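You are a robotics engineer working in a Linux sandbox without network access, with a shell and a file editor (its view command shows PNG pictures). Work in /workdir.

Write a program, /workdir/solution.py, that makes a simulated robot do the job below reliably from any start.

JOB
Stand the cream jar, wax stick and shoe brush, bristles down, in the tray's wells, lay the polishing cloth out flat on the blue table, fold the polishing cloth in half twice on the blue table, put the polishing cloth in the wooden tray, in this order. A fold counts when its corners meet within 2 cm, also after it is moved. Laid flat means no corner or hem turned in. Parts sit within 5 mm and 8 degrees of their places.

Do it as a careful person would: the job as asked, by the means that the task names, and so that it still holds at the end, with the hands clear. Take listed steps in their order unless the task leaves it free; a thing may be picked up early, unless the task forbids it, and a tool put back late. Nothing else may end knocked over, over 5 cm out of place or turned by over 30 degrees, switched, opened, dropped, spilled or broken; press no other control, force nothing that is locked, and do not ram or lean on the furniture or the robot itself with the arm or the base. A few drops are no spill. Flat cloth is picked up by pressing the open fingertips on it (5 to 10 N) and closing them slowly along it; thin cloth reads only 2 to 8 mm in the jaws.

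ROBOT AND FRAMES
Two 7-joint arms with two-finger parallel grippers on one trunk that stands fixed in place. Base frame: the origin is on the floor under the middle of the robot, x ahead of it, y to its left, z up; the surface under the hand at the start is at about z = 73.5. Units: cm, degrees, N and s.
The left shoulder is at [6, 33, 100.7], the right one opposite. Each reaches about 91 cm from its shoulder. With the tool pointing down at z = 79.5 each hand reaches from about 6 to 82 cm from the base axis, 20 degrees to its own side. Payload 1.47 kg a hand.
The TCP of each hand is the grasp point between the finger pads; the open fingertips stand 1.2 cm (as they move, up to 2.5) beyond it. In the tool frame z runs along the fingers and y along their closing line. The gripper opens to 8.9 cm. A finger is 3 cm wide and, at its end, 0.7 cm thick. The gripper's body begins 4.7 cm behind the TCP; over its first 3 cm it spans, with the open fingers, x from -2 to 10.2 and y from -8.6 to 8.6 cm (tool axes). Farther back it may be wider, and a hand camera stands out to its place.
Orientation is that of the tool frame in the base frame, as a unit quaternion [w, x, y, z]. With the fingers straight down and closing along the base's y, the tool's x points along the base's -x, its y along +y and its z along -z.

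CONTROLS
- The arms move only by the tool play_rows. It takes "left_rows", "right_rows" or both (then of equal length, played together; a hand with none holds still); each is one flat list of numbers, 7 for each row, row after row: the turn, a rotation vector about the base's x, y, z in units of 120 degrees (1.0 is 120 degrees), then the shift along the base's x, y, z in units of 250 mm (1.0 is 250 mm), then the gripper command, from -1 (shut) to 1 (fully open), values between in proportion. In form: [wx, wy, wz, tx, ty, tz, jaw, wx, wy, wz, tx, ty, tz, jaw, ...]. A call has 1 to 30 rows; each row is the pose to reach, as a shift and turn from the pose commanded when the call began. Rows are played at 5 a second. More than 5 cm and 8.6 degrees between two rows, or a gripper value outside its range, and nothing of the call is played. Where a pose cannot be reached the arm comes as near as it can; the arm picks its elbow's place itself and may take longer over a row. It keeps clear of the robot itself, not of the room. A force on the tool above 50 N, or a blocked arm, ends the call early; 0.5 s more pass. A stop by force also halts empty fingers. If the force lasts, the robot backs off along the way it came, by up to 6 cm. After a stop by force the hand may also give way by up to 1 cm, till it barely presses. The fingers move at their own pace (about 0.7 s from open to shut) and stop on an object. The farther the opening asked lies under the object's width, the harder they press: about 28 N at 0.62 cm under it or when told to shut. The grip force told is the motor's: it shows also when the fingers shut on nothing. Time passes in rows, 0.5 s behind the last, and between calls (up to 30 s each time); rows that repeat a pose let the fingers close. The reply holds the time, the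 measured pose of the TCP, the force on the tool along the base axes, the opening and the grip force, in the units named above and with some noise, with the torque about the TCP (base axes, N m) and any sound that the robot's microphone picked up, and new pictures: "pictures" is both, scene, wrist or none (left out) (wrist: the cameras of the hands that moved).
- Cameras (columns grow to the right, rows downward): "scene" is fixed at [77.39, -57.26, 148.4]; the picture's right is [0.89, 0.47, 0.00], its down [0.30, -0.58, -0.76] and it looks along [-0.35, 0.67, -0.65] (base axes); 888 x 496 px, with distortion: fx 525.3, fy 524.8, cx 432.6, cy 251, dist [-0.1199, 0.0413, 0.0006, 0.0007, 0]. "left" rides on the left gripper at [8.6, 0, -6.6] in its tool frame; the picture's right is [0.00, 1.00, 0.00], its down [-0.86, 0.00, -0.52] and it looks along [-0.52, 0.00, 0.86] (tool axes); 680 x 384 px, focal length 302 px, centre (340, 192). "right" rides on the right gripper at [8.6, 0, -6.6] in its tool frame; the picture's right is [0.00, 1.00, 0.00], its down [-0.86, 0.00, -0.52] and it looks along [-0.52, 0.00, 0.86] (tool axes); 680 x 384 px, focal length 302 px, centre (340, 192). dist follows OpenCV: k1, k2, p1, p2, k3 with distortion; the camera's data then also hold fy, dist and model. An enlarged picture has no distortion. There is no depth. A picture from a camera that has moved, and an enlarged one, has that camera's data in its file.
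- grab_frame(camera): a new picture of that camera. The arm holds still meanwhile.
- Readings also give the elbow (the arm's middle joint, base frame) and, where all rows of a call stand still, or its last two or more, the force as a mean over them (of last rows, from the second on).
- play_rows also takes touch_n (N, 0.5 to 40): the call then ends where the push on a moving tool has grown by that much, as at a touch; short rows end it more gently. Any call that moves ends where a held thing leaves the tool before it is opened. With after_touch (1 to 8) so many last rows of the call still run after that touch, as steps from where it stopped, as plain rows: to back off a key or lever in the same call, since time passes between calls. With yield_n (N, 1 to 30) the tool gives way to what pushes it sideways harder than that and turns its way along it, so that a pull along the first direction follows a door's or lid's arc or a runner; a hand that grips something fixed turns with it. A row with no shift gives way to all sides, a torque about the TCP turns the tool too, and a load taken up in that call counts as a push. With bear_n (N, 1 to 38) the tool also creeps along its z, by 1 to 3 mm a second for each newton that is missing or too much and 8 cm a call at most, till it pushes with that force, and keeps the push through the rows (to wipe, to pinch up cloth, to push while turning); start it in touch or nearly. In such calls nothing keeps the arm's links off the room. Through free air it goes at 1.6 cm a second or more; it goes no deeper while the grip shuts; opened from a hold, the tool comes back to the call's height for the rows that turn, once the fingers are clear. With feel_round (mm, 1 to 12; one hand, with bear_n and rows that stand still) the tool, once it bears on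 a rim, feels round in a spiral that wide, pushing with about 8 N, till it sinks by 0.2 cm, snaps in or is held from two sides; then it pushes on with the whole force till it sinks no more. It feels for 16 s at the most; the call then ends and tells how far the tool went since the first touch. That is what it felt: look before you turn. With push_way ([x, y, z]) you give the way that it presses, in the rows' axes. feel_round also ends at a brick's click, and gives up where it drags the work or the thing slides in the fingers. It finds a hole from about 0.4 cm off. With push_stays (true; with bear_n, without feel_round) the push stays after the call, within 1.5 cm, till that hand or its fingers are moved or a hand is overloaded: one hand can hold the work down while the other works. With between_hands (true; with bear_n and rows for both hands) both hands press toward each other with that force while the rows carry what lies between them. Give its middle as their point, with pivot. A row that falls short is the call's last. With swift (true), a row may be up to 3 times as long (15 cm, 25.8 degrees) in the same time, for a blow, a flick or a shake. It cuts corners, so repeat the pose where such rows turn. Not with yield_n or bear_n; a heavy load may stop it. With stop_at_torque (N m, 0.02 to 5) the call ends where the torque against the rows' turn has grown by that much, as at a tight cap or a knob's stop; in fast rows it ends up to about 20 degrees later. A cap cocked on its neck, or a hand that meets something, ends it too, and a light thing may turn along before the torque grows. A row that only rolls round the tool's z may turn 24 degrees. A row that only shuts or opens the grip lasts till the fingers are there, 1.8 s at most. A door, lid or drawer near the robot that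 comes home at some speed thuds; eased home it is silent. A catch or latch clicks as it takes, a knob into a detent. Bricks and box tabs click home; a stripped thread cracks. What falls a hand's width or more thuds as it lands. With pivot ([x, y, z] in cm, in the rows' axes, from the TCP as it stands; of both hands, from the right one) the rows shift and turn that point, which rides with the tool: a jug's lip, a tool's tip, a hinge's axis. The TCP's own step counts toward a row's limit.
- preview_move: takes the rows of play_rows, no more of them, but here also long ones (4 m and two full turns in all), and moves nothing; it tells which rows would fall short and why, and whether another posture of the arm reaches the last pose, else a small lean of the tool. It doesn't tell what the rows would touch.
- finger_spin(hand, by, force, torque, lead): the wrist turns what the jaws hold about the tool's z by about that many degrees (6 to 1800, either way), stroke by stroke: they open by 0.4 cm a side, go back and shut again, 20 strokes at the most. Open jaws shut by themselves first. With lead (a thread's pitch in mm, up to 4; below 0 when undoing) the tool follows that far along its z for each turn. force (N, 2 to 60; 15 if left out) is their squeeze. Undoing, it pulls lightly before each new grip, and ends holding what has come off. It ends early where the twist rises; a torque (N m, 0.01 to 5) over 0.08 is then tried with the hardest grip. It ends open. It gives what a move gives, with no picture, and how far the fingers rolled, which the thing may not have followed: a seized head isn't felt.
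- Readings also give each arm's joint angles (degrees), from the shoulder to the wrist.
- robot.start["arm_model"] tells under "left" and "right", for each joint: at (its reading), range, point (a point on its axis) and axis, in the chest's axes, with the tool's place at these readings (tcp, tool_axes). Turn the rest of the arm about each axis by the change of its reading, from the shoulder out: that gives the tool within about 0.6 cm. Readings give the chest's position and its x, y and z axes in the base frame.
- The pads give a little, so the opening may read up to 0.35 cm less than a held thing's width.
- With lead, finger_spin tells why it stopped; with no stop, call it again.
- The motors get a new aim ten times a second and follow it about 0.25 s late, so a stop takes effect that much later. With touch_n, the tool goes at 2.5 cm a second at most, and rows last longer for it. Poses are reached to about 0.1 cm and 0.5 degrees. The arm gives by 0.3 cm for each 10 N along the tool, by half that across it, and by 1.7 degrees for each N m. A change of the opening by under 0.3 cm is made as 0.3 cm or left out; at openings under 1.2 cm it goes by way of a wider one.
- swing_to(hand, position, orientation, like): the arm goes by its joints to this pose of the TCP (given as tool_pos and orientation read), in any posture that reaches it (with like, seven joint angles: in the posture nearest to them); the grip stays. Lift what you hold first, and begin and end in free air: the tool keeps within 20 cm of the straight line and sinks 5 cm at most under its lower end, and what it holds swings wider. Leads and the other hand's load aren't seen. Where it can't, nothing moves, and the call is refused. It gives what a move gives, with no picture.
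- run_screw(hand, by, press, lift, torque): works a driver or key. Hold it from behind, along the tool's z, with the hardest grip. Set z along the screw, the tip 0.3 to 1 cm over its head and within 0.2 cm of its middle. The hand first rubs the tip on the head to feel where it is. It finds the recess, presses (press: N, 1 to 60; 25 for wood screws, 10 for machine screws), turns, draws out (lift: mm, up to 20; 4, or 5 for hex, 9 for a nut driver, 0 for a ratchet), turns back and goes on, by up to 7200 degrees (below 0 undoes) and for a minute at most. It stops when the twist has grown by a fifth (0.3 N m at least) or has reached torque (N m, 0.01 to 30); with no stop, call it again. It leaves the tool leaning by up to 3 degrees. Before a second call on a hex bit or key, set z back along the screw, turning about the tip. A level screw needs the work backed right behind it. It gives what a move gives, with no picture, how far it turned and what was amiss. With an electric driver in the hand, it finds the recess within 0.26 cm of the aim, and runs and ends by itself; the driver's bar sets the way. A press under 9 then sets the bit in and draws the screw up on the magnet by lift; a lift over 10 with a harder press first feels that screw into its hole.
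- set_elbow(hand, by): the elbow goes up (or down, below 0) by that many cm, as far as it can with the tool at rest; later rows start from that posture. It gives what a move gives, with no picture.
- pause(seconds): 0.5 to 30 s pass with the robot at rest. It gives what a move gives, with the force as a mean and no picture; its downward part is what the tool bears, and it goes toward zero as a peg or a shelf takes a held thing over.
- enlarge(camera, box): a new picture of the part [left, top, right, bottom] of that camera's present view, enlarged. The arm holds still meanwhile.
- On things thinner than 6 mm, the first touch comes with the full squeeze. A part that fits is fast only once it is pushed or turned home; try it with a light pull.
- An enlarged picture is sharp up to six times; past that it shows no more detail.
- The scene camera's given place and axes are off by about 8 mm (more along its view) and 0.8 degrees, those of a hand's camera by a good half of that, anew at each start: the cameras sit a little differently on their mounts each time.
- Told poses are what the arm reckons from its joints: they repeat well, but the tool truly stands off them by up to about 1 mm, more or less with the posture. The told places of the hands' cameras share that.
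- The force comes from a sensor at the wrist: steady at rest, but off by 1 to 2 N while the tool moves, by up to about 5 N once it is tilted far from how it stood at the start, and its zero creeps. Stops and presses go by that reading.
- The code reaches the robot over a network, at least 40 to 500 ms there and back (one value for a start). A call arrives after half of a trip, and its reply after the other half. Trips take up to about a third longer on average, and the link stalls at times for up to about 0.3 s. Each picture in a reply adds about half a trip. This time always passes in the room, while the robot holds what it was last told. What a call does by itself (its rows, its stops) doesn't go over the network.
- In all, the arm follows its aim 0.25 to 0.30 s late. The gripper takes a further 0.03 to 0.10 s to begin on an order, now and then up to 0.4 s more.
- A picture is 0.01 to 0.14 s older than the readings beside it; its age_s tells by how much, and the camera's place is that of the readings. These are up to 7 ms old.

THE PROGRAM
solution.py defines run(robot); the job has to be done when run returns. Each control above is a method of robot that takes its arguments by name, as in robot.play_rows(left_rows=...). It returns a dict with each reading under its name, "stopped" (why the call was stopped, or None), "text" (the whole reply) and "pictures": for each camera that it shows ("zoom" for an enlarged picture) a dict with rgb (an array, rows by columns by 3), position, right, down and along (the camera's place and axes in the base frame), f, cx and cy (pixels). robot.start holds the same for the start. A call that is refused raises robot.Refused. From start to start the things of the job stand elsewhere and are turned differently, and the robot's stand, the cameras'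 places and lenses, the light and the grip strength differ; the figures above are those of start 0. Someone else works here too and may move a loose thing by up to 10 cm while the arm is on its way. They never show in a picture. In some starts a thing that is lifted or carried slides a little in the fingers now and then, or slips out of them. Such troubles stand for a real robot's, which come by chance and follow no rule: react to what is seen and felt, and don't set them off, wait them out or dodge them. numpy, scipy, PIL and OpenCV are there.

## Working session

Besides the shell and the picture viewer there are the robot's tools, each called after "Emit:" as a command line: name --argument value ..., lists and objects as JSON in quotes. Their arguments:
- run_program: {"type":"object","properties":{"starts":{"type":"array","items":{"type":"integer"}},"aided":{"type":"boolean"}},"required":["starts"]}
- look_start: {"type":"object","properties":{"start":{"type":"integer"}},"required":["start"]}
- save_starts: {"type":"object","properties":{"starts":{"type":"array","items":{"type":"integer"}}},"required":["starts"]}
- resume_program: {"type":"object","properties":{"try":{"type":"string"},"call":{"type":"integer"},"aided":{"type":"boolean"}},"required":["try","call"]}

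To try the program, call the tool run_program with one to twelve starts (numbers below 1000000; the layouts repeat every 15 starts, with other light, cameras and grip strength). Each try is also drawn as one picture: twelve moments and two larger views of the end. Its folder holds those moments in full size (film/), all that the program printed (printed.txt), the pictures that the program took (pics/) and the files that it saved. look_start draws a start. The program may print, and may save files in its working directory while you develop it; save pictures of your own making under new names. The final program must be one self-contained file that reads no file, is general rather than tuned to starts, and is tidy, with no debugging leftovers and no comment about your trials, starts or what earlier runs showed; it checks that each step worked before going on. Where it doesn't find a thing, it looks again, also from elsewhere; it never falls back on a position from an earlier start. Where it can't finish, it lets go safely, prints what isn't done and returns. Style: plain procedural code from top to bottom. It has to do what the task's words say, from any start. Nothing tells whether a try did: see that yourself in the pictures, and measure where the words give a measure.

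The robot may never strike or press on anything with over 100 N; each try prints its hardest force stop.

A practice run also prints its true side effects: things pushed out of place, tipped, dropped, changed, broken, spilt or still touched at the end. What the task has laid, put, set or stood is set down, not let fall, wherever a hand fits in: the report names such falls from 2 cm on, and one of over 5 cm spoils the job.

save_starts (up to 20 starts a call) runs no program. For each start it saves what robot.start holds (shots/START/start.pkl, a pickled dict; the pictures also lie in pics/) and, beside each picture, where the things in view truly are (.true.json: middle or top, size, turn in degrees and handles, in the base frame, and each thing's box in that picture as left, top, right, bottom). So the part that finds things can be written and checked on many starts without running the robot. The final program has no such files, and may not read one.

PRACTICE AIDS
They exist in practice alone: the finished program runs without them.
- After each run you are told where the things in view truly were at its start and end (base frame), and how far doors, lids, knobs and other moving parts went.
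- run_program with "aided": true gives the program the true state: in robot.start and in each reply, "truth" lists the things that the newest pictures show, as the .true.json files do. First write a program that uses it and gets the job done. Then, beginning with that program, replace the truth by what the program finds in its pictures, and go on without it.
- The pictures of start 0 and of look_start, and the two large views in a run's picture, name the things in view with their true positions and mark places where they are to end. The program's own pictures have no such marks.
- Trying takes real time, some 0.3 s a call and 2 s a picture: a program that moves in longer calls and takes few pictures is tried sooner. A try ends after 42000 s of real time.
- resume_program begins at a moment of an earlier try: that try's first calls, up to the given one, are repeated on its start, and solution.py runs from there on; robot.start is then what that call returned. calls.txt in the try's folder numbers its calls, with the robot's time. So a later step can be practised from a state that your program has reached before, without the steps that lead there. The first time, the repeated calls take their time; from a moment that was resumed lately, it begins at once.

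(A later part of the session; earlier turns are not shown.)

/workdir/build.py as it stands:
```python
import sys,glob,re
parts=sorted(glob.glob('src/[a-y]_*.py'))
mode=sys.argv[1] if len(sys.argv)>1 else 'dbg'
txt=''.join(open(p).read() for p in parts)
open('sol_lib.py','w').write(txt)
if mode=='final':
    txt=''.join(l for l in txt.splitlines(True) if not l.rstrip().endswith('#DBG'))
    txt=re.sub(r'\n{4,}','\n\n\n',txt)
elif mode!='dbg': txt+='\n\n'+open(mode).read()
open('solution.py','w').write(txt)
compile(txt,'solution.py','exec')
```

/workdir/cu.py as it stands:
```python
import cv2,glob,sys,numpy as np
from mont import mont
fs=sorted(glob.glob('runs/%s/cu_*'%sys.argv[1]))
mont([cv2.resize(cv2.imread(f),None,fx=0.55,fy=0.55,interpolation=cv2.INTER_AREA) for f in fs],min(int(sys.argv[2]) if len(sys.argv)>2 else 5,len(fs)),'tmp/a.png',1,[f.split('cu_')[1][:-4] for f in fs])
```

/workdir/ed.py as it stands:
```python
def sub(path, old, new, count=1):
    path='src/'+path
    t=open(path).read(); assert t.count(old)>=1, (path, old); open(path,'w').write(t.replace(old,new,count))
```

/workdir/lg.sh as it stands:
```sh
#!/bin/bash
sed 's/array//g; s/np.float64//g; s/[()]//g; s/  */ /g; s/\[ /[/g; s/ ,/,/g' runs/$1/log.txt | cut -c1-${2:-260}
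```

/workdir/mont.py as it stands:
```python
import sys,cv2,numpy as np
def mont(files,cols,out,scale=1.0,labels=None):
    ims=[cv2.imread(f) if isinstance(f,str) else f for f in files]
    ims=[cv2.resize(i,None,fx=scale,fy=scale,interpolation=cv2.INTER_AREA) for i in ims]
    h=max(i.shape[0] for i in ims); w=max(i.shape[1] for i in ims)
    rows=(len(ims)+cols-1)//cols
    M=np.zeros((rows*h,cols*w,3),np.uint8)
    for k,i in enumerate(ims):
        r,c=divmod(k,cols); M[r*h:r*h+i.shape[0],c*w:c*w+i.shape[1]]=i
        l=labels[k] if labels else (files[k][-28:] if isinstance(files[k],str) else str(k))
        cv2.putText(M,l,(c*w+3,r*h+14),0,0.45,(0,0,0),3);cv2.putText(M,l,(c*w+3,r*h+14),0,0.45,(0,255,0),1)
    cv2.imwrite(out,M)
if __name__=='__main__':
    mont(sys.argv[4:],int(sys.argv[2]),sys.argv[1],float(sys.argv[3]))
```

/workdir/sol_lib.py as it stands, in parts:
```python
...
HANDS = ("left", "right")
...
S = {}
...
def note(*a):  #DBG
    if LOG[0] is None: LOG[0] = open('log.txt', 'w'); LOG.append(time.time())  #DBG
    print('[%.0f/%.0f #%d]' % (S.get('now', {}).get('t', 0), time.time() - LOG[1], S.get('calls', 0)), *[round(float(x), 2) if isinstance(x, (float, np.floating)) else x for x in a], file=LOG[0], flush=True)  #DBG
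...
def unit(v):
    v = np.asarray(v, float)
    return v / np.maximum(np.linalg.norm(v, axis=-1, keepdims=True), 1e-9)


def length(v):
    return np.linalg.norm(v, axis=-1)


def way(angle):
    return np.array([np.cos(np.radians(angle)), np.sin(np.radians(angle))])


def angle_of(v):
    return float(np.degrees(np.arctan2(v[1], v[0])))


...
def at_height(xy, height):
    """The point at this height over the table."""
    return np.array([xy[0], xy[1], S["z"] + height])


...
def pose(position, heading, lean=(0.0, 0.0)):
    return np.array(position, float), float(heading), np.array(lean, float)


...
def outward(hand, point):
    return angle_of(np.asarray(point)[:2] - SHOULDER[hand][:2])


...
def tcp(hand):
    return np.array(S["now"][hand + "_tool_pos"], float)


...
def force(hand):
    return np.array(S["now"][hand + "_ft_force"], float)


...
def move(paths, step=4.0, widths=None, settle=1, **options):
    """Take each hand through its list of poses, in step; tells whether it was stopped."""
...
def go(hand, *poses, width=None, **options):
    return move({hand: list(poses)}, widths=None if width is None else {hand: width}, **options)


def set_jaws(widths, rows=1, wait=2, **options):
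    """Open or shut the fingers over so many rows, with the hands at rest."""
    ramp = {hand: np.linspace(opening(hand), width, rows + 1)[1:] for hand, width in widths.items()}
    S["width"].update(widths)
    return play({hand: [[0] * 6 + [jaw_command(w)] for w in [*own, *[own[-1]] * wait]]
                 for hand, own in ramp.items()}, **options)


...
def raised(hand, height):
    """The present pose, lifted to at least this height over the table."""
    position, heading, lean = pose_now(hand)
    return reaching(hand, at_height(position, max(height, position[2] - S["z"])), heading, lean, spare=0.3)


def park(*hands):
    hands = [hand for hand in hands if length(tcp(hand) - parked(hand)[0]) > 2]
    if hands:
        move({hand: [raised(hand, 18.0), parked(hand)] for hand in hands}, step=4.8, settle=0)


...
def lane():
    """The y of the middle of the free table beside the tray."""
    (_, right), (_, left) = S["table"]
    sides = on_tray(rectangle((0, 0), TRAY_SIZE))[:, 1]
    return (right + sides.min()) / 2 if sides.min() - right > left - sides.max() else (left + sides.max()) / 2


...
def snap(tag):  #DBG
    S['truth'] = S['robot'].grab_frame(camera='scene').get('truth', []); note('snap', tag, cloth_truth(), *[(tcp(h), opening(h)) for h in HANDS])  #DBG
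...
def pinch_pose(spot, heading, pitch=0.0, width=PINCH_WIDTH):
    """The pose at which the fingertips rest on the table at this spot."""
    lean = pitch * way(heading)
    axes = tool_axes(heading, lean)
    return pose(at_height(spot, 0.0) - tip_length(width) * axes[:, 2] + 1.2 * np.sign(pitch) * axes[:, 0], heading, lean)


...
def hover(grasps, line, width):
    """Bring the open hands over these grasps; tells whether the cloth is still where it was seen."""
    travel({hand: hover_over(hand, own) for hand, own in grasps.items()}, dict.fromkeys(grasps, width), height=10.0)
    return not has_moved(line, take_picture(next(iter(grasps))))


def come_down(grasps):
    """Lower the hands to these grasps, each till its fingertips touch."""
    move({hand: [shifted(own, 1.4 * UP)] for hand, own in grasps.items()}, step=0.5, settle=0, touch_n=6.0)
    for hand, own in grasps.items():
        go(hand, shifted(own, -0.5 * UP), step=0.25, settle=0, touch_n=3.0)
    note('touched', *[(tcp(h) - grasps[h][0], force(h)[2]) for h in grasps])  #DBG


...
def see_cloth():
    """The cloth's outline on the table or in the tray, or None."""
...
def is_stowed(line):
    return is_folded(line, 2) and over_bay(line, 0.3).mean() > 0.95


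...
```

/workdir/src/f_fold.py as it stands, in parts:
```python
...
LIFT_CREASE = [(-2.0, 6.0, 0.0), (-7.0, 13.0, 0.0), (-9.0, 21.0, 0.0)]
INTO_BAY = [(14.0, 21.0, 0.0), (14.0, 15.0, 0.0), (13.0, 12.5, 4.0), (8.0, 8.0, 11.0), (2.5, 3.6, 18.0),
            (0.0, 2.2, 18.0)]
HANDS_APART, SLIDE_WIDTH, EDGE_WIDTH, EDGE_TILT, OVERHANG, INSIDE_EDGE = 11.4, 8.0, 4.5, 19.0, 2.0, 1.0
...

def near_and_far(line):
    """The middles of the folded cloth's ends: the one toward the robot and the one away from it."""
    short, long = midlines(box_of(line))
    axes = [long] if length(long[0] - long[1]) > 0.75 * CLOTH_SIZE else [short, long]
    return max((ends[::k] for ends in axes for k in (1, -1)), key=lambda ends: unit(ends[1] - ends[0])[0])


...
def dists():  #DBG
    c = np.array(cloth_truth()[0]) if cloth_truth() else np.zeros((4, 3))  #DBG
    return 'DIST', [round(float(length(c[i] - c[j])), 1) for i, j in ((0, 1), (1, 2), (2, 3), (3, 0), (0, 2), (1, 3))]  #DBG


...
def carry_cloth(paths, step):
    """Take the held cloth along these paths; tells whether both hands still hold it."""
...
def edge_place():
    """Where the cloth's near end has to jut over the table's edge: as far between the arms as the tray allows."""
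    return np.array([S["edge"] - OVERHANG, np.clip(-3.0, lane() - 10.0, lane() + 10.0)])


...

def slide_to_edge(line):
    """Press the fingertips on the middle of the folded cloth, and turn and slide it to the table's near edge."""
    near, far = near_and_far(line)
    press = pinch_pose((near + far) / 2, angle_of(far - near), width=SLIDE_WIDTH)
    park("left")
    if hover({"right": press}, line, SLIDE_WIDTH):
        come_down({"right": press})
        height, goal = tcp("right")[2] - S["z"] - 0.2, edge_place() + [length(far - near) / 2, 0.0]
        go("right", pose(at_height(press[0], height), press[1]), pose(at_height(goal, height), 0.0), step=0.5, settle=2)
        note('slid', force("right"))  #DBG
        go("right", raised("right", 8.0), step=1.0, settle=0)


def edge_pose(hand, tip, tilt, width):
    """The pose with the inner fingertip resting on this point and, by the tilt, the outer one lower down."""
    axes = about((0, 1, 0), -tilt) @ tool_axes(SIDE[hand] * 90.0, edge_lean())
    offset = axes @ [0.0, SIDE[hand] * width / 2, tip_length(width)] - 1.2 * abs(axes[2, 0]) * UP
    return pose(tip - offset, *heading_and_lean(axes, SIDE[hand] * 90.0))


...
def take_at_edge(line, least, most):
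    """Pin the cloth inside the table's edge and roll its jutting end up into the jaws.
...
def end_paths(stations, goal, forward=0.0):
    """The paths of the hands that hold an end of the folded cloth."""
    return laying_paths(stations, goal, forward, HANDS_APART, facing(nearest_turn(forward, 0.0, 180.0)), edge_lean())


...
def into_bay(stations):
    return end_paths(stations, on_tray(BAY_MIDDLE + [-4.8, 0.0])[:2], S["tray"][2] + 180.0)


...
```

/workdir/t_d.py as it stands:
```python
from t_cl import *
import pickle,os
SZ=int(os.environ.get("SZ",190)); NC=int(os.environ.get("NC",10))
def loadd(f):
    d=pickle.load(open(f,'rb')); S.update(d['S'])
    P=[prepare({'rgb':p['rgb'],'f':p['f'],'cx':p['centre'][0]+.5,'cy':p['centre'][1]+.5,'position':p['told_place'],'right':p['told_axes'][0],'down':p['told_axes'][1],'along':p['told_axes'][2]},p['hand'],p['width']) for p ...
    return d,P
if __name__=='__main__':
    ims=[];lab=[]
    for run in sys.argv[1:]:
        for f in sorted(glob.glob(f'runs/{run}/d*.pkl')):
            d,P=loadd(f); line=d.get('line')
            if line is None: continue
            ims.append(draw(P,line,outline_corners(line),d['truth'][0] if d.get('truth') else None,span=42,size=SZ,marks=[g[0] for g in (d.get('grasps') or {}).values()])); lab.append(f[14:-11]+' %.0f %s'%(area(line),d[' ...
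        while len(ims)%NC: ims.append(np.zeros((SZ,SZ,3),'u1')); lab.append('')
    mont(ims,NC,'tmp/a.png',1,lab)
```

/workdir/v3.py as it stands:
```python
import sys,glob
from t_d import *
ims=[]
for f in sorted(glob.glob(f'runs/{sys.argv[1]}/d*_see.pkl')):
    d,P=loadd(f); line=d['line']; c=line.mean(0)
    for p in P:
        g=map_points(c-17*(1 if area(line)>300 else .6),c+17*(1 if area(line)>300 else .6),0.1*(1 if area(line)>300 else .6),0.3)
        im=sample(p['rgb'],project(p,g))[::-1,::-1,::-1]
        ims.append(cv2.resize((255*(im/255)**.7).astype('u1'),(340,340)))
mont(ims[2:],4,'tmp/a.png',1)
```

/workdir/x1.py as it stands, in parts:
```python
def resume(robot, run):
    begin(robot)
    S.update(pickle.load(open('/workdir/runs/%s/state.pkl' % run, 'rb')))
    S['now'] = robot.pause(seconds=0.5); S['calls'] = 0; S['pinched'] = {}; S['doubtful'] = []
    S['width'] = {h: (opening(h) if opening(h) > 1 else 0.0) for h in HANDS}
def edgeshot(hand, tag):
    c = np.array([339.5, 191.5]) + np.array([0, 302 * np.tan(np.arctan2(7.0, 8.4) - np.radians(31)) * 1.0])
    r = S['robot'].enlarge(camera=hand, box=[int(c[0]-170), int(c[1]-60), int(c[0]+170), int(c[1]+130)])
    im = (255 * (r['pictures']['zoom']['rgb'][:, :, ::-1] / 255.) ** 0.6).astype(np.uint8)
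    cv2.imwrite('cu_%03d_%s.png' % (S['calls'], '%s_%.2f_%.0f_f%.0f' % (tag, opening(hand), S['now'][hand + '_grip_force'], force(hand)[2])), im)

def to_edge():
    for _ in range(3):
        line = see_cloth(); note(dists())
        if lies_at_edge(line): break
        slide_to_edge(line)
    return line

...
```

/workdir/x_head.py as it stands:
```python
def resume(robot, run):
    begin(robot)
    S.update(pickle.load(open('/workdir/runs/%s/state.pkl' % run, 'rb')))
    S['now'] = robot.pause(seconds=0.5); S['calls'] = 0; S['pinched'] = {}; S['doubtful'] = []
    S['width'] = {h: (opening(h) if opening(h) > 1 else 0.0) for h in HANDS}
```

View /workdir/tmp/a.png

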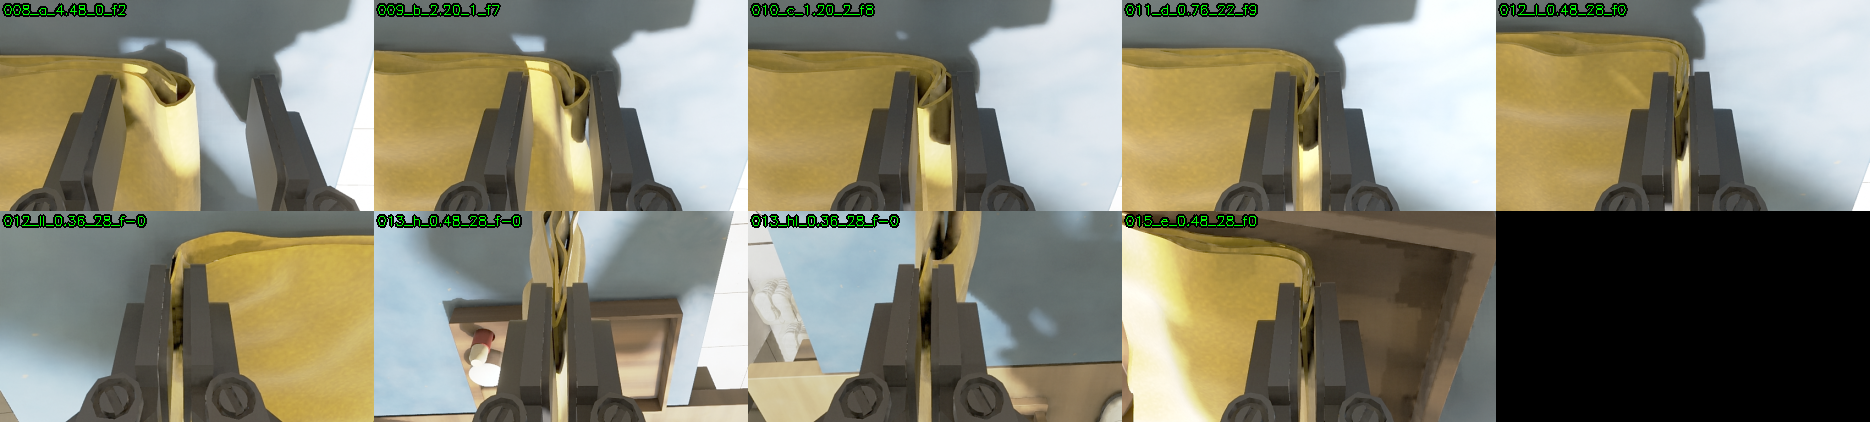

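```bash
cd /workdir && python3 - <<'E'
from ed import sub
sub('f_fold.py','''def near_and_far(line):
    """The middles of the folded cloth's ends: the one toward the robot and the one away from it."""
''','''def near_and_far(line, forward=0.0):
    """The middles of the folded cloth's two ends that follow each other most nearly in this direction."""
''')
sub('f_fold.py','key=lambda ends: unit(ends[1] - ends[0])[0])','key=lambda ends: unit(ends[1] - ends[0]) @ way(forward))')
t=open('src/f_fold.py').read()
a=t.index('def slide_to_edge'); b=t.index('def edge_pose')
t=t[:a]+'''def slide_to_edge(line, forward=0.0):
    """Press the fingertips on the middle of the folded cloth, and turn and slide it to the table's near edge."""
    near, far = near_and_far(line, forward)
    middle, goal, turn = (near + far) / 2, edge_place() + [length(far - near) / 2, 0.0], -angle_of(far - near)
    press = pinch_pose(middle, outward("right", middle) - turn / 2, width=SLIDE_WIDTH)
    park("left")
    if not hover({"right": press}, line, SLIDE_WIDTH):
        return False
    come_down({"right": press})
    height, roomy = tcp("right")[2] - S["z"] - 0.2, [middle[0], np.clip(middle[1], lane() - 7.0, lane() + 7.0)]
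    go("right", *[pose(at_height(spot, height), press[1] + share * turn)
                  for spot, share in ((middle, 0.0), (roomy, 0.1), (roomy, 0.9), (goal, 1.0))], step=0.5, settle=2)
    note('slid', force("right"))  #DBG
    go("right", raised("right", 8.0), step=1.0, settle=0)
    return True


'''+t[b:]
open('src/f_fold.py','w').write(t)
E
cat x_head.py xl3.py - > x1.py <<'E'
def run(robot):
    resume(robot, '020_start5')
    line = see_cloth(); note(dists())
    slide_to_edge(line, 180.0)
    line = to_edge()
    held = np.array([S["edge"] + INSIDE_EDGE, near_and_far(line)[0][1]])
    take_at_edge(line, 0.3, 1.5); edgeshot('right', 'l'); edgeshot('left', 'll'); snap('l'); note(dists())
    carry_cloth(end_paths(LIFT_CREASE, held), 2.0); edgeshot('left', 'hl')
    carry_cloth(into_bay(INTO_BAY[:1]), 2.0)
    carry_cloth(into_bay(INTO_BAY), 1.5); edgeshot('left', 'e')
    set_jaws(dict.fromkeys(HANDS, 2.5), wait=1); edgeshot('left', 'o')
    move(into_bay([(-0.5, 1.9, 0.0)]), step=0.6, widths=dict.fromkeys(HANDS, 4.5)); edgeshot('left', 's'); snap('s'); note(dists())
    move(into_bay([(-0.5, 8, 0.0)]), step=1.0); edgeshot('left', 'u')
    line = see_cloth(); note(is_stowed(line))
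E
python3 build.py x1.py
```

```text
(no output)
```

Emit:
resume_program --try "050_start5" --call 234 --aided true

```text
start 5: the program ran to its end; ended at 582 s after 58 calls; force stops 0; side effects: none; picture: runs/052_start5/film.png
truly, at the start (base frame, cm): shoe brush middle [73.2, 22.4, 75.2], turned 158.0 degrees; cream jar middle [67.4, 2.7, 75.5], turned -8.0 degrees; wax stick middle [73.4, 12.5, 76.4], turned -149.0 degrees; polishing cloth middle [78.1, -8.3, 75.5], its own corners [[72.6, 1.1, 73.6], [76.4, -8.7, 73.6], [87.0, -17.2, 69.8], [72.0, -7.4, 73.6]], 24% lying open; blue table top [59.0, 0.5, 73.5], turned 0.0 degrees; wooden tray top [48.5, 20.0, 74.1], turned -90.0 degrees; ninth strap end middle [58.6, -38.8, 82.3], turned to 125.0 degrees (shut 0.0, open 125.0); small punch middle [39.8, 40.0, 76.5], turned -90.0 degrees; small punch middle [44.2, 40.0, 76.5], turned -90.0 degrees; small punch middle [35.4, 40.0, 76.5], turned -90.0 degrees; first strap end middle [62.2, -38.3, 82.2], turned to 125.0 degrees (shut 0.0, open 125.0); medium punch middle [48.6, 40.0, 76.5], turned -90.0 degrees; wooden tray middle [52.0, 20.0, 74.8], turned -90.0 degrees; medium punch middle [37.6, 44.0, 76.5], turned -90.0 degrees; large punch middle [42.0, 44.0, 76.5], turned -90.0 degrees; medium punch middle [46.4, 44.0, 76.5], turned -90.0 degrees
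truly, at the end (base frame, cm): shoe brush middle [61.8, 24.6, 75.8], turned 90.0 degrees; cream jar middle [61.8, 16.9, 76.1], turned -98.0 degrees; wax stick middle [61.8, 12.2, 77.0], turned 121.0 degrees; polishing cloth middle [49.2, 20.2, 74.6], its own corners [[42.4, 26.6, 74.2], [43.1, 27.6, 75.3], [42.2, 27.4, 74.5], [42.5, 27.1, 74.3]], 25% lying open; blue table top [59.0, 0.5, 73.5], turned 0.0 degrees; wooden tray top [48.5, 20.0, 74.1], turned -90.0 degrees; small punch middle [44.2, 40.0, 76.5], turned -90.0 degrees; medium punch middle [48.6, 40.0, 76.5], turned -90.0 degrees; small punch middle [39.8, 40.0, 76.5], turned -90.0 degrees; small punch middle [50.8, 44.0, 76.5], turned -90.0 degrees; medium punch middle [46.4, 44.0, 76.5], turned -90.0 degrees; small punch middle [35.4, 40.0, 76.5], turned -90.0 degrees; large punch middle [42.0, 44.0, 76.5], turned -90.0 degrees; medium punch middle [37.6, 44.0, 76.5], turned -90.0 degrees; wooden tray middle [52.0, 20.0, 74.8], turned -90.0 degrees; punch rack middle [42.0, 42.0, 74.6], turned -90.0 degrees
truly, parts that move: ninth strap end turns from 0 (shut) to 125 (open) degrees: 125 at the start, 125 to 125 on the way, 125 at the end; first strap end turns from 0 (shut) to 125 (open) degrees: 125 at the start, 125 to 125 on the way, 125 at the end; second strap end turns from 0 (shut) to 125 (open) degrees: 125 at the start, 125 to 125 on the way, 125 at the end; eighth strap end turns from 0 (shut) to 125 (open) degrees: 125 at the start, 125 to 125 on the way, 125 at the end; third strap end turns from 0 (shut) to 125 (open) degrees: 125 at the start, 125 to 125 on the way, 125 at the end; seventh strap end turns from 0 (shut) to 125 (open) degrees: 125 at the start, 125 to 125 on the way,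 125 at the end; fourth strap end turns from 0 (shut) to 125 (open) degrees: 125 at the start, 125 to 125 on the way, 125 at the end; sixth strap end turns from 0 (shut) to 125 (open) degrees: 125 at the start, 125 to 125 on the way, 125 at the end
```

```bash
cd /workdir; ./lg.sh 052_start5 200 | tail -n +3; python3 v3.py 052_start5; cp tmp/a.png tmp/b.png; python3 cu.py 052_start5 4
```

```text
[479/0 #3] 'DIST', [1.8, 1.5, 0.6, 1.0, 0.9, 0.9]
[487/7 #6] bare 0.0
[492/18 #8] touched [0.06, 0., 0.5 ], 1.4
[502/67 #10] slid [2. -0.1 5.3]
[507/77 #14] LOOK [[32.2, 3.6, 72.7], [33.4, 4.5, 74.3], [32.0, 4.5, 73.7], [32.5, 4.4, 73.7]], 0.26, 75.7
[507/77 #14] near edge 34.04 96
[507/77 #14] 'DIST', [2.2, 1.5, 0.5, 1.3, 1.4, 1.1]
[507/77 #14] at edge? [31.01 -2.91] [46.99 -2.87] 0.14 34.04 -10.9
[513/81 #17] bare 0.0
[518/90 #19] touched [0.08, 0.06, 0.46], 1.7
[521/100 #20] slid [-1.7 -1. 5.8]
[526/106 #24] LOOK [[32.8, 3.4, 73.3], [34.2, 4.3, 74.4], [32.8, 4.2, 73.9], [33.4, 4.2, 73.8]], 0.26, 75.6
[526/106 #24] near edge 34.02 102
[526/107 #24] 'DIST', [2.0, 1.5, 0.6, 1.1, 1.0, 1.0]
[526/107 #24] at edge? [32.22 -3.23] [47.78 -3.1 ] 0.48 34.02 -10.9
[531/110 #26] bare 0.0
[541/126 #29] touched [-0.1, -0.05, 0.51], 0.9 [0.02, 0.05, 0.47], 2.5
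[541/126 #29] arms [113.0, 19.7, -55.2, 152.2, -4.1, 6.9, 154.7], [4.99, 19.59, 127.3] [-56.7, -17.5, 112.4, 162.2, 9.8, 0.9, 138.3], [4.21, -21.4, 127.98]
[546/150 #30] closed 0.48, [-0.9, -0.9, 9.7] 0.41, [-0.8, 0., 3.5]
[547/162 #31] lifted 0.41, [0.7, -0.7, 0.7] 0.41, [0., 1.3, -0.2]
[547/167 #31] snap l [[34.9, 3.3, 75.8], [35.1, 4.1, 76.1], [35.0, 4.2, 76.4], [35.0, 3.8, 75.6]], 0.23, 76.7 [35.06, 2.42, 77.91], 0.41 [34.94, -8.91, 77.86], 0.41
[547/167 #31] 'DIST', [0.9, 0.3, 0.9, 0.5, 1.1, 0.6]
[552/190 #32] snap carried [[43.9, 3.4, 94.8], [44.0, 4.2, 95.2], [44.0, 4.3, 95.4], [43.9, 3.9, 94.7]], 0.07, 95.8 [43.98, 2.51, 96.94], 0.41 [44.05, -8.94, 96.92], 0.41
[552/190 #32] 'DIST', [0.9, 0.2, 0.8, 0.5, 1.1, 0.6]
[556/217 #33] snap carried [[57.7, 26.6, 94.8], [57.9, 27.4, 95.2], [57.8, 27.4, 95.4], [57.7, 27.1, 94.7]], 0.07, 95.8 [57.76, 25.69, 96.93], 0.41 [57.52, 14.16, 96.87], 0.41
[556/217 #33] 'DIST', [0.9, 0.2, 0.8, 0.5, 1.0, 0.6]
[561/260 #34] snap carried [[43.6, 26.6, 75.9], [43.6, 27.4, 76.4], [43.4, 27.5, 76.5], [43.7, 27.1, 75.8]], 0.23, 76.9 [42.95, 25.71, 78.03], 0.41 [43.03, 14.27, 78.07], 0.41
[561/260 #34] 'DIST', [0.9, 0.2, 0.9, 0.5, 1.1, 0.7]
[565/284 #36] snap s [[42.4, 26.6, 74.2], [43.1, 27.6, 75.3], [42.2, 27.4, 74.5], [42.5, 27.1, 74.3]], 0.25, 76.1 [43.25, 25.71, 77.81], 4.48 [43.28, 14.34, 77.84], 4.52
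[565/284 #36] 'DIST', [1.6, 1.2, 0.5, 0.5, 0.9, 1.3]
[572/290 #38] unwind left [73.9, -8.5, -29.4, 122.5, -35.3, 47.0, 64.4] [-11.4, -10.4, 26.4, 124.5, -6.4, 35.1, 20.0]
[574/292 #38] unwind right [-101.1, 51.1, 131.0, 140.6, -63.1, 62.0, 58.5] [44.9, -10.2, -27.2, 123.6, -21.7, 37.5, 30.9]
[578/295 #40] LOOK [[42.4, 26.6, 74.2], [43.1, 27.6, 75.3], [42.2, 27.4, 74.5], [42.5, 27.1, 74.3]], 0.25, 76.1
[578/295 #40] near edge 34.07 129
[581/298 #43] LOOK [[42.4, 26.6, 74.2], [43.1, 27.6, 75.3], [42.2, 27.4, 74.5], [42.5, 27.1, 74.3]], 0.25, 76.1
[581/298 #43] tray [52. 20.02 0.04] 0.81
[581/299 #43] folded? 2 15.01 15.24 221.73 'DIST', [1.6, 1.2, 0.5, 0.5, 0.9, 1.3]
[581/299 #43] True
```

View /workdir/tmp/a.png

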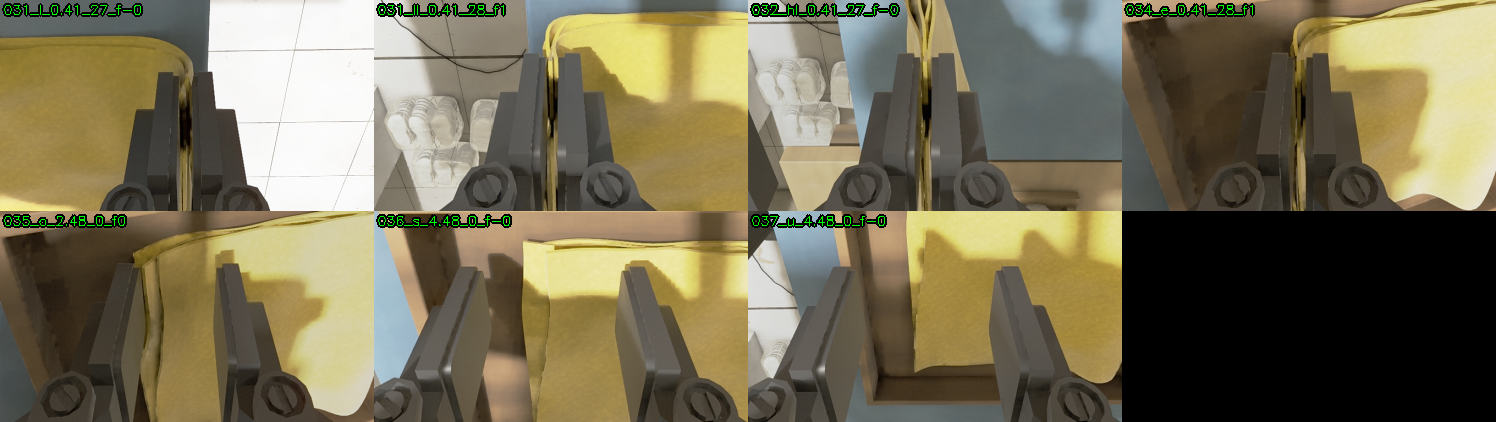

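View /workdir/tmp/b.png

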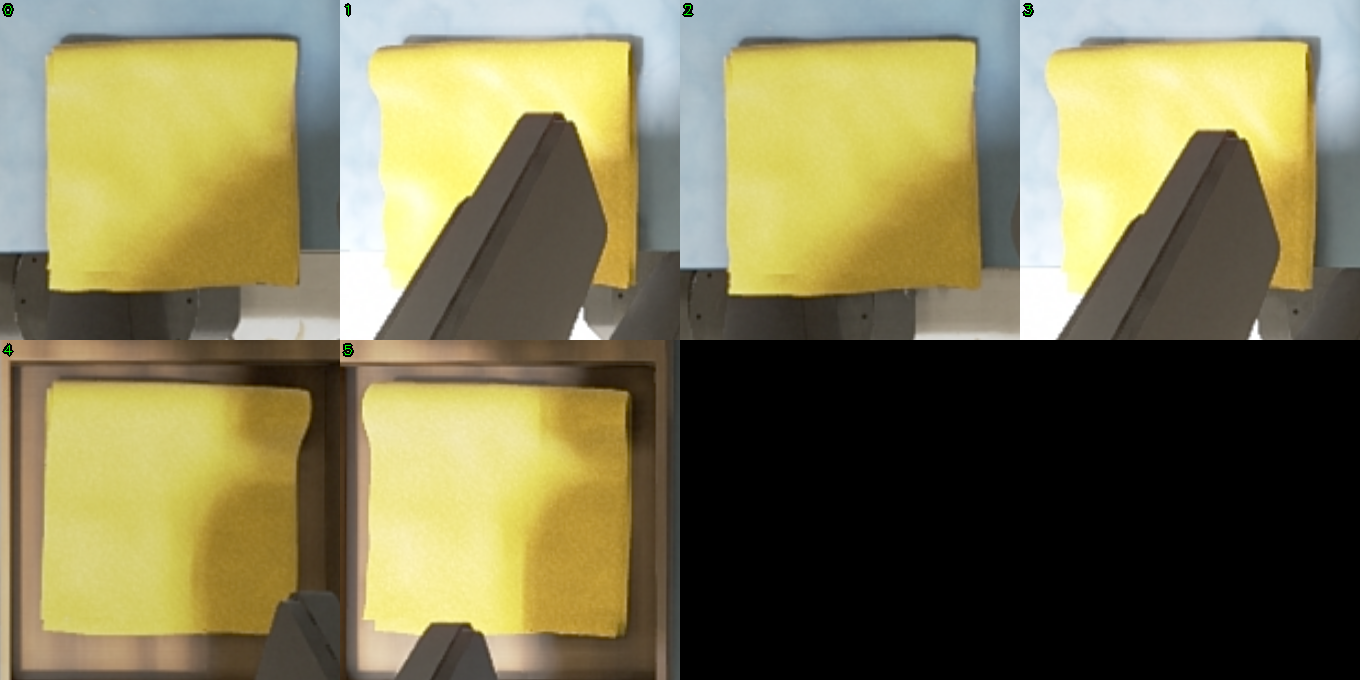

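```bash
cd /workdir && wc -l src/*.py && cat src/a_core.py
```

```text
  315 src/a_core.py
  409 src/b_vision.py
  355 src/c_items.py
   68 src/d_cloth.py
  309 src/e_spread.py
  235 src/f_fold.py
   54 src/y_main.py
 1745 total
"""Stand the jar, wax stick and brush in the tray; spread, fold and stow the cloth.

Lengths are in cm and angles in degrees, in the robot's base frame.  A hand pose is
(position, heading of the tool's x axis, lean), where the lean is a horizontal vector
that tells which way and by how many degrees the fingers point off the vertical.
"""
import re
from itertools import islice, product

import cv2
import numpy as np
from scipy import ndimage
from scipy.optimize import least_squares
from scipy.spatial.distance import cdist
from scipy.spatial.transform import Rotation
import time, pickle  #DBG
np.set_printoptions(precision=2, suppress=True, linewidth=200)  #DBG

HANDS = ("left", "right")
OTHER = {"left": "right", "right": "left"}
SIDE = {"left": 1.0, "right": -1.0}
SHOULDER = {"left": np.array([6.0, 33.0, 100.7]), "right": np.array([6.0, -33.0, 100.7])}
ARM_LENGTH, WRIST_BACK, WRIST_ASIDE = 64.9, 24.7, 7.6
FULL_OPEN = 8.89
CAMERA_IN_TOOL = np.array([8.6, 0.0, -6.6])
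CAMERA_PITCH = 31.0
UP = np.array([0.0, 0.0, 1.0])

TRAY_SIZE, TRAY_HEIGHT, TRAY_FLOOR = (27.0, 20.0), 2.6, 0.6
BAY_MIDDLE, BAY_SIZE = np.array([-3.5, 0.0]), 18.8
WELLS = {"cream jar": np.array([9.75, -3.05]), "wax stick": np.array([9.75, -7.8]),
         "shoe brush": np.array([9.75, 4.75])}
CLOTH_SIZE = 30.0

S = {}
LOG = [None]  #DBG
def note(*a):  #DBG
    if LOG[0] is None: LOG[0] = open('log.txt', 'w'); LOG.append(time.time())  #DBG
    print('[%.0f/%.0f #%d]' % (S.get('now', {}).get('t', 0), time.time() - LOG[1], S.get('calls', 0)), *[round(float(x), 2) if isinstance(x, (float, np.floating)) else x for x in a], file=LOG[0], flush=True)  #DBG
def tr(name, key=None):  #DBG
    for t in S.get('truth', []):  #DBG
        if t['name'] == name and (key is None or key in t): return t if key is None else t[key]  #DBG


# ---------------------------------------------------------------- geometry

def unit(v):
    v = np.asarray(v, float)
    return v / np.maximum(np.linalg.norm(v, axis=-1, keepdims=True), 1e-9)


def length(v):
    return np.linalg.norm(v, axis=-1)


def way(angle):
    return np.array([np.cos(np.radians(angle)), np.sin(np.radians(angle))])


def angle_of(v):
    return float(np.degrees(np.arctan2(v[1], v[0])))


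def nearest_turn(angle, to, period=360.0):
    return angle + period * round((to - angle) / period)


def at_height(xy, height):
    """The point at this height over the table."""
    return np.array([xy[0], xy[1], S["z"] + height])


def about(axis, angle):
    return Rotation.from_rotvec(np.radians(angle) * np.asarray(axis, float)).as_matrix()


def rectangle(middle, size):
    return np.asarray(middle) + np.array([[-1, -1], [1, -1], [1, 1], [-1, 1]]) * np.asarray(size) / 2


def circle(middle, radius, count=24):
    return np.asarray(middle) + radius * way(np.arange(count) * 360 / count).T


def lathe(*rings):
    return np.vstack([np.c_[circle((0, 0), radius, 20), np.full(20, z)] for radius, z in rings])


def tool_axes(heading, lean):
    leaning = Rotation.from_rotvec(np.radians([lean[1], -lean[0], 0.0])).as_matrix()
    return leaning @ about(UP, heading) @ np.diag([1.0, -1.0, -1.0])


def heading_and_lean(axes, near):
    z = axes[:, 2]
    lean = unit(z[:2]) * np.degrees(np.arctan2(length(z[:2]), -z[2]))
    x = Rotation.from_rotvec(np.radians([-lean[1], lean[0], 0.0])).apply(axes[:, 0])
    return nearest_turn(angle_of(x), near), lean


def pose(position, heading, lean=(0.0, 0.0)):
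    return np.array(position, float), float(heading), np.array(lean, float)


def shifted(hand_pose, by):
    return pose(hand_pose[0] + by, hand_pose[1], hand_pose[2])


def tip_length(opening):
    """How far the fingertips stand beyond the TCP."""
    return float(np.interp(opening, [0, 1.5, 3, 5, 7, 8.9], [2.45, 2.5, 2.47, 2.3, 1.87, 1.25]))


def outward(hand, point):
    return angle_of(np.asarray(point)[:2] - SHOULDER[hand][:2])


def spare_reach(hand, hand_pose):
    """How much arm length is left at this pose; below zero it is out of reach."""
    position, heading, lean = hand_pose
    if abs(heading - outward(hand, position)) > 158:
        return -99.0
    z = tool_axes(heading, lean)[:, 2]
    arm = position - WRIST_BACK * z - SHOULDER[hand]
    along = arm @ z
    return ARM_LENGTH - np.hypot(along, length(arm - along * z) - WRIST_ASIDE)


def reaching(hand, position, heading, lean=(0.0, 0.0), spare=1.0):
    """This pose, with the fingers leaning outward as far as is needed to reach it."""
    for extra in range(0, 60, 2):
        candidate = pose(position, heading, np.array(lean) + extra * way(outward(hand, position)))
        if spare_reach(hand, candidate) >= spare:
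            break
    return candidate


# ---------------------------------------------------------------- room for the hand

def finger_points(width):
    tip = tip_length(width)
    return np.array([[x, side * (width / 2 + y), tip - back] for side in (-1, 1) for x in (-1.5, 0, 1.5)
                     for back, thick in ((0, 0.7), (1.5, 1.1), (3, 1.5), (5, 2.2)) for y in (0, thick)])


def body_points(width):
    knuckles = [[x, y * (width / 2 + 4.2), -4.7] for x in (-2, 2) for y in (-1, -0.6, 0, 0.6, 1)]
    camera = [[x, y, z] for x in (6, 8, 10.2) for y in (-4.7, -2.3, 0, 2.3, 4.7) for z in (-4.7, -8)]
    return np.vstack([knuckles, camera, lathe((5.6, -8.0), (5.6, -15.0), (5.6, -25.0))[::2]])


def in_base(points, hand_pose):
    return hand_pose[0] + points @ tool_axes(*hand_pose[1:]).T


def intrusions(points):
    """How deep each point is in the space kept for things behind, left of and right of the table."""
    x, y, height = points[:, 0], points[:, 1], points[:, 2] - S["z"]
    (_, right), (far, left) = S["table"]
    return np.array([np.minimum(x - far, 2.0 * (height - 18.5)),
                     np.minimum(y - left - 5.5, 8.0 + 1.5 * np.maximum(x - far + 26.0, 0.0) - height),
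                     np.minimum(right - 4.0 - y, 14.0 - height)])


def kept_clear(hand_pose, width):
    """This pose, pushed back toward the table as far as the hand intrudes on the surroundings."""
    if S["table"] is None:
        return hand_pose
    behind, left, right = np.maximum(intrusions(in_base(body_points(width), hand_pose)).max(1), 0.0)
    return shifted(hand_pose, [-behind, right - left, 0.0])


# ---------------------------------------------------------------- motion

def tcp(hand):
    return np.array(S["now"][hand + "_tool_pos"], float)


def axes_now(hand):
    w, x, y, z = S["now"][hand + "_orientation"]
    return Rotation.from_quat([x, y, z, w]).as_matrix()


def pose_now(hand):
    roll = SIDE[hand] * S["now"][hand + "_joint angles"][6]
    return pose(tcp(hand), *heading_and_lean(axes_now(hand), outward(hand, tcp(hand)) + roll))


def opening(hand):
    return float(S["now"][hand + "_grip_width"])


def force(hand):
    return np.array(S["now"][hand + "_ft_force"], float)


def jaw_command(width):
    return float(np.clip(2 * width / FULL_OPEN - 1, -1, 1))


def play(rows, **options):
    """Play rows for one or both hands; tells whether the call was stopped early."""
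    flat = {hand + "_rows": [float(v) for row in own for v in row] for hand, own in rows.items()}
    S["now"] = S["robot"].play_rows(pictures="none", **flat, **options)
    S['calls'] = S.get('calls', 0) + 1; S['truth'] = S['now'].get('truth', [])  #DBG
    for l in S['now']['text'].split('\n'):  #DBG
        if not l.startswith(('t:', 'left_', 'right_', 'chest')) and 'joints allow' not in l and 'as much as was asked' not in l and 'stops so far' not in l: note('   !!', l[:230])  #DBG
    return bool(S["now"]["stopped"])


def spaced(paths, step):
    """The hands' paths with poses put in between, in step with each other and near enough to be rows."""
    track = {hand: [pose_now(hand)] for hand in paths}
    for leg in zip(*paths.values()):
        starts = [own[-1] for own in track.values()]
        count = max(max(length(b[0] - a[0]) / step, np.hypot(b[1] - a[1], length(b[2] - a[2])) / 7.8)
                    for a, b in zip(starts, leg))
        count = max(1, int(np.ceil(count - 1e-6)))
        for own, a, b in zip(track.values(), starts, leg):
            own += [tuple(u + (v - u) * (i + 1) / count for u, v in zip(a, b)) for i in range(count)]
    return track


def rows_to(hand, poses, widths=None):
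    """The rows that take this hand from where it is through these poses and openings."""
    origin, back = tcp(hand), axes_now(hand).T
    widths = [S["width"][hand]] * len(poses) if widths is None else widths
    return [[*Rotation.from_matrix(tool_axes(heading, lean) @ back).as_rotvec(degrees=True) / 120,
             *(position - origin) / 25, jaw_command(width)] for (position, heading, lean), width in zip(poses, widths)]


def reachable(paths):
    """Whether the arms can follow these paths together."""
    rows = {hand + "_rows": np.ravel(rows_to(hand, poses)).tolist() for hand, poses in paths.items()}
    try:
        text = S["robot"].preview_move(**rows)["text"]
    except S["robot"].Refused:
        note('preview refused')  #DBG
        return False
    if "fall short" in text: note('preview', text[:150].replace('\n', ' '))  #DBG
    return "fall short" not in text


def move(paths, step=4.0, widths=None, settle=1, **options):
    """Take each hand through its list of poses, in step; tells whether it was stopped."""
    S["width"].update(widths or {})
    ahead = {hand: [kept_clear(own, S["width"][hand]) for own in poses[1:] + poses[-1:] * settle]
             for hand, poses in spaced(paths, step).items()}
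    shortfalls = 0
    while all(ahead.values()):
        track = spaced(ahead, min(step + 0.5, 4.9))
        if play({hand: rows_to(hand, poses[1:31]) for hand, poses in track.items()}, **options):
            return True
        short = re.search(r"out of reach.*?row (\d+)", S["now"]["text"])
        shortfalls += short is not None
        if shortfalls > 3:
            return True
        ahead = {hand: poses[31 if short is None else int(short[1]) + 1:] for hand, poses in track.items()}
    return False


def unwind(hand):
    """Bring the arm back to its first posture if its shoulder has wound far from it; the tool stays."""
    if np.abs(np.subtract(S["now"][hand + "_joint angles"], S["posture"][hand]))[[0, 2]].max() > 55:
        note('unwind', hand, S["now"][hand + "_joint angles"], S["posture"][hand])  #DBG
        try:
            S["now"] = S["robot"].swing_to(hand=hand, position=tcp(hand).tolist(), like=S["posture"][hand],
                                           orientation=S["now"][hand + "_orientation"])
        except S["robot"].Refused:
            note('unwind refused')  #DBG
            pass


def go(hand, *poses, width=None, **options):
    return move({hand: list(poses)}, widths=None if width is None else {hand: width}, **options)


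def set_jaws(widths, rows=1, wait=2, **options):
    """Open or shut the fingers over so many rows, with the hands at rest."""
    ramp = {hand: np.linspace(opening(hand), width, rows + 1)[1:] for hand, width in widths.items()}
    S["width"].update(widths)
    return play({hand: [[0] * 6 + [jaw_command(w)] for w in [*own, *[own[-1]] * wait]]
                 for hand, own in ramp.items()}, **options)


def touch_down(hand, depth, push=3.0, step=0.3):
    """Lower the hand by at most this depth; tells whether it met something."""
    return go(hand, shifted(pose_now(hand), -depth * UP), step=step, settle=0, touch_n=push)


def parked(hand):
    return pose([36.0, SIDE[hand] * 47.0 - 5.0, S["z"] + 32.0], SIDE[hand] * 10.0)


def raised(hand, height):
    """The present pose, lifted to at least this height over the table."""
    position, heading, lean = pose_now(hand)
    return reaching(hand, at_height(position, max(height, position[2] - S["z"])), heading, lean, spare=0.3)


def park(*hands):
    hands = [hand for hand in hands if length(tcp(hand) - parked(hand)[0]) > 2]
    if hands:
        move({hand: [raised(hand, 18.0), parked(hand)] for hand in hands}, step=4.8, settle=0)


def approach(hand, target, height):
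    """A path to this pose that keeps at this height over the table on its way."""
    over = reaching(hand, at_height(target[0], max(height, target[0][2] - S["z"])), *target[1:], spare=0.3)
    return [raised(hand, height), over, target]


def travel(targets, widths=None, height=14.0):
    """Bring empty hands to these poses, keeping above the things on the table."""
    return move({hand: approach(hand, target, height) for hand, target in targets.items()}, step=4.8, widths=widths)
```

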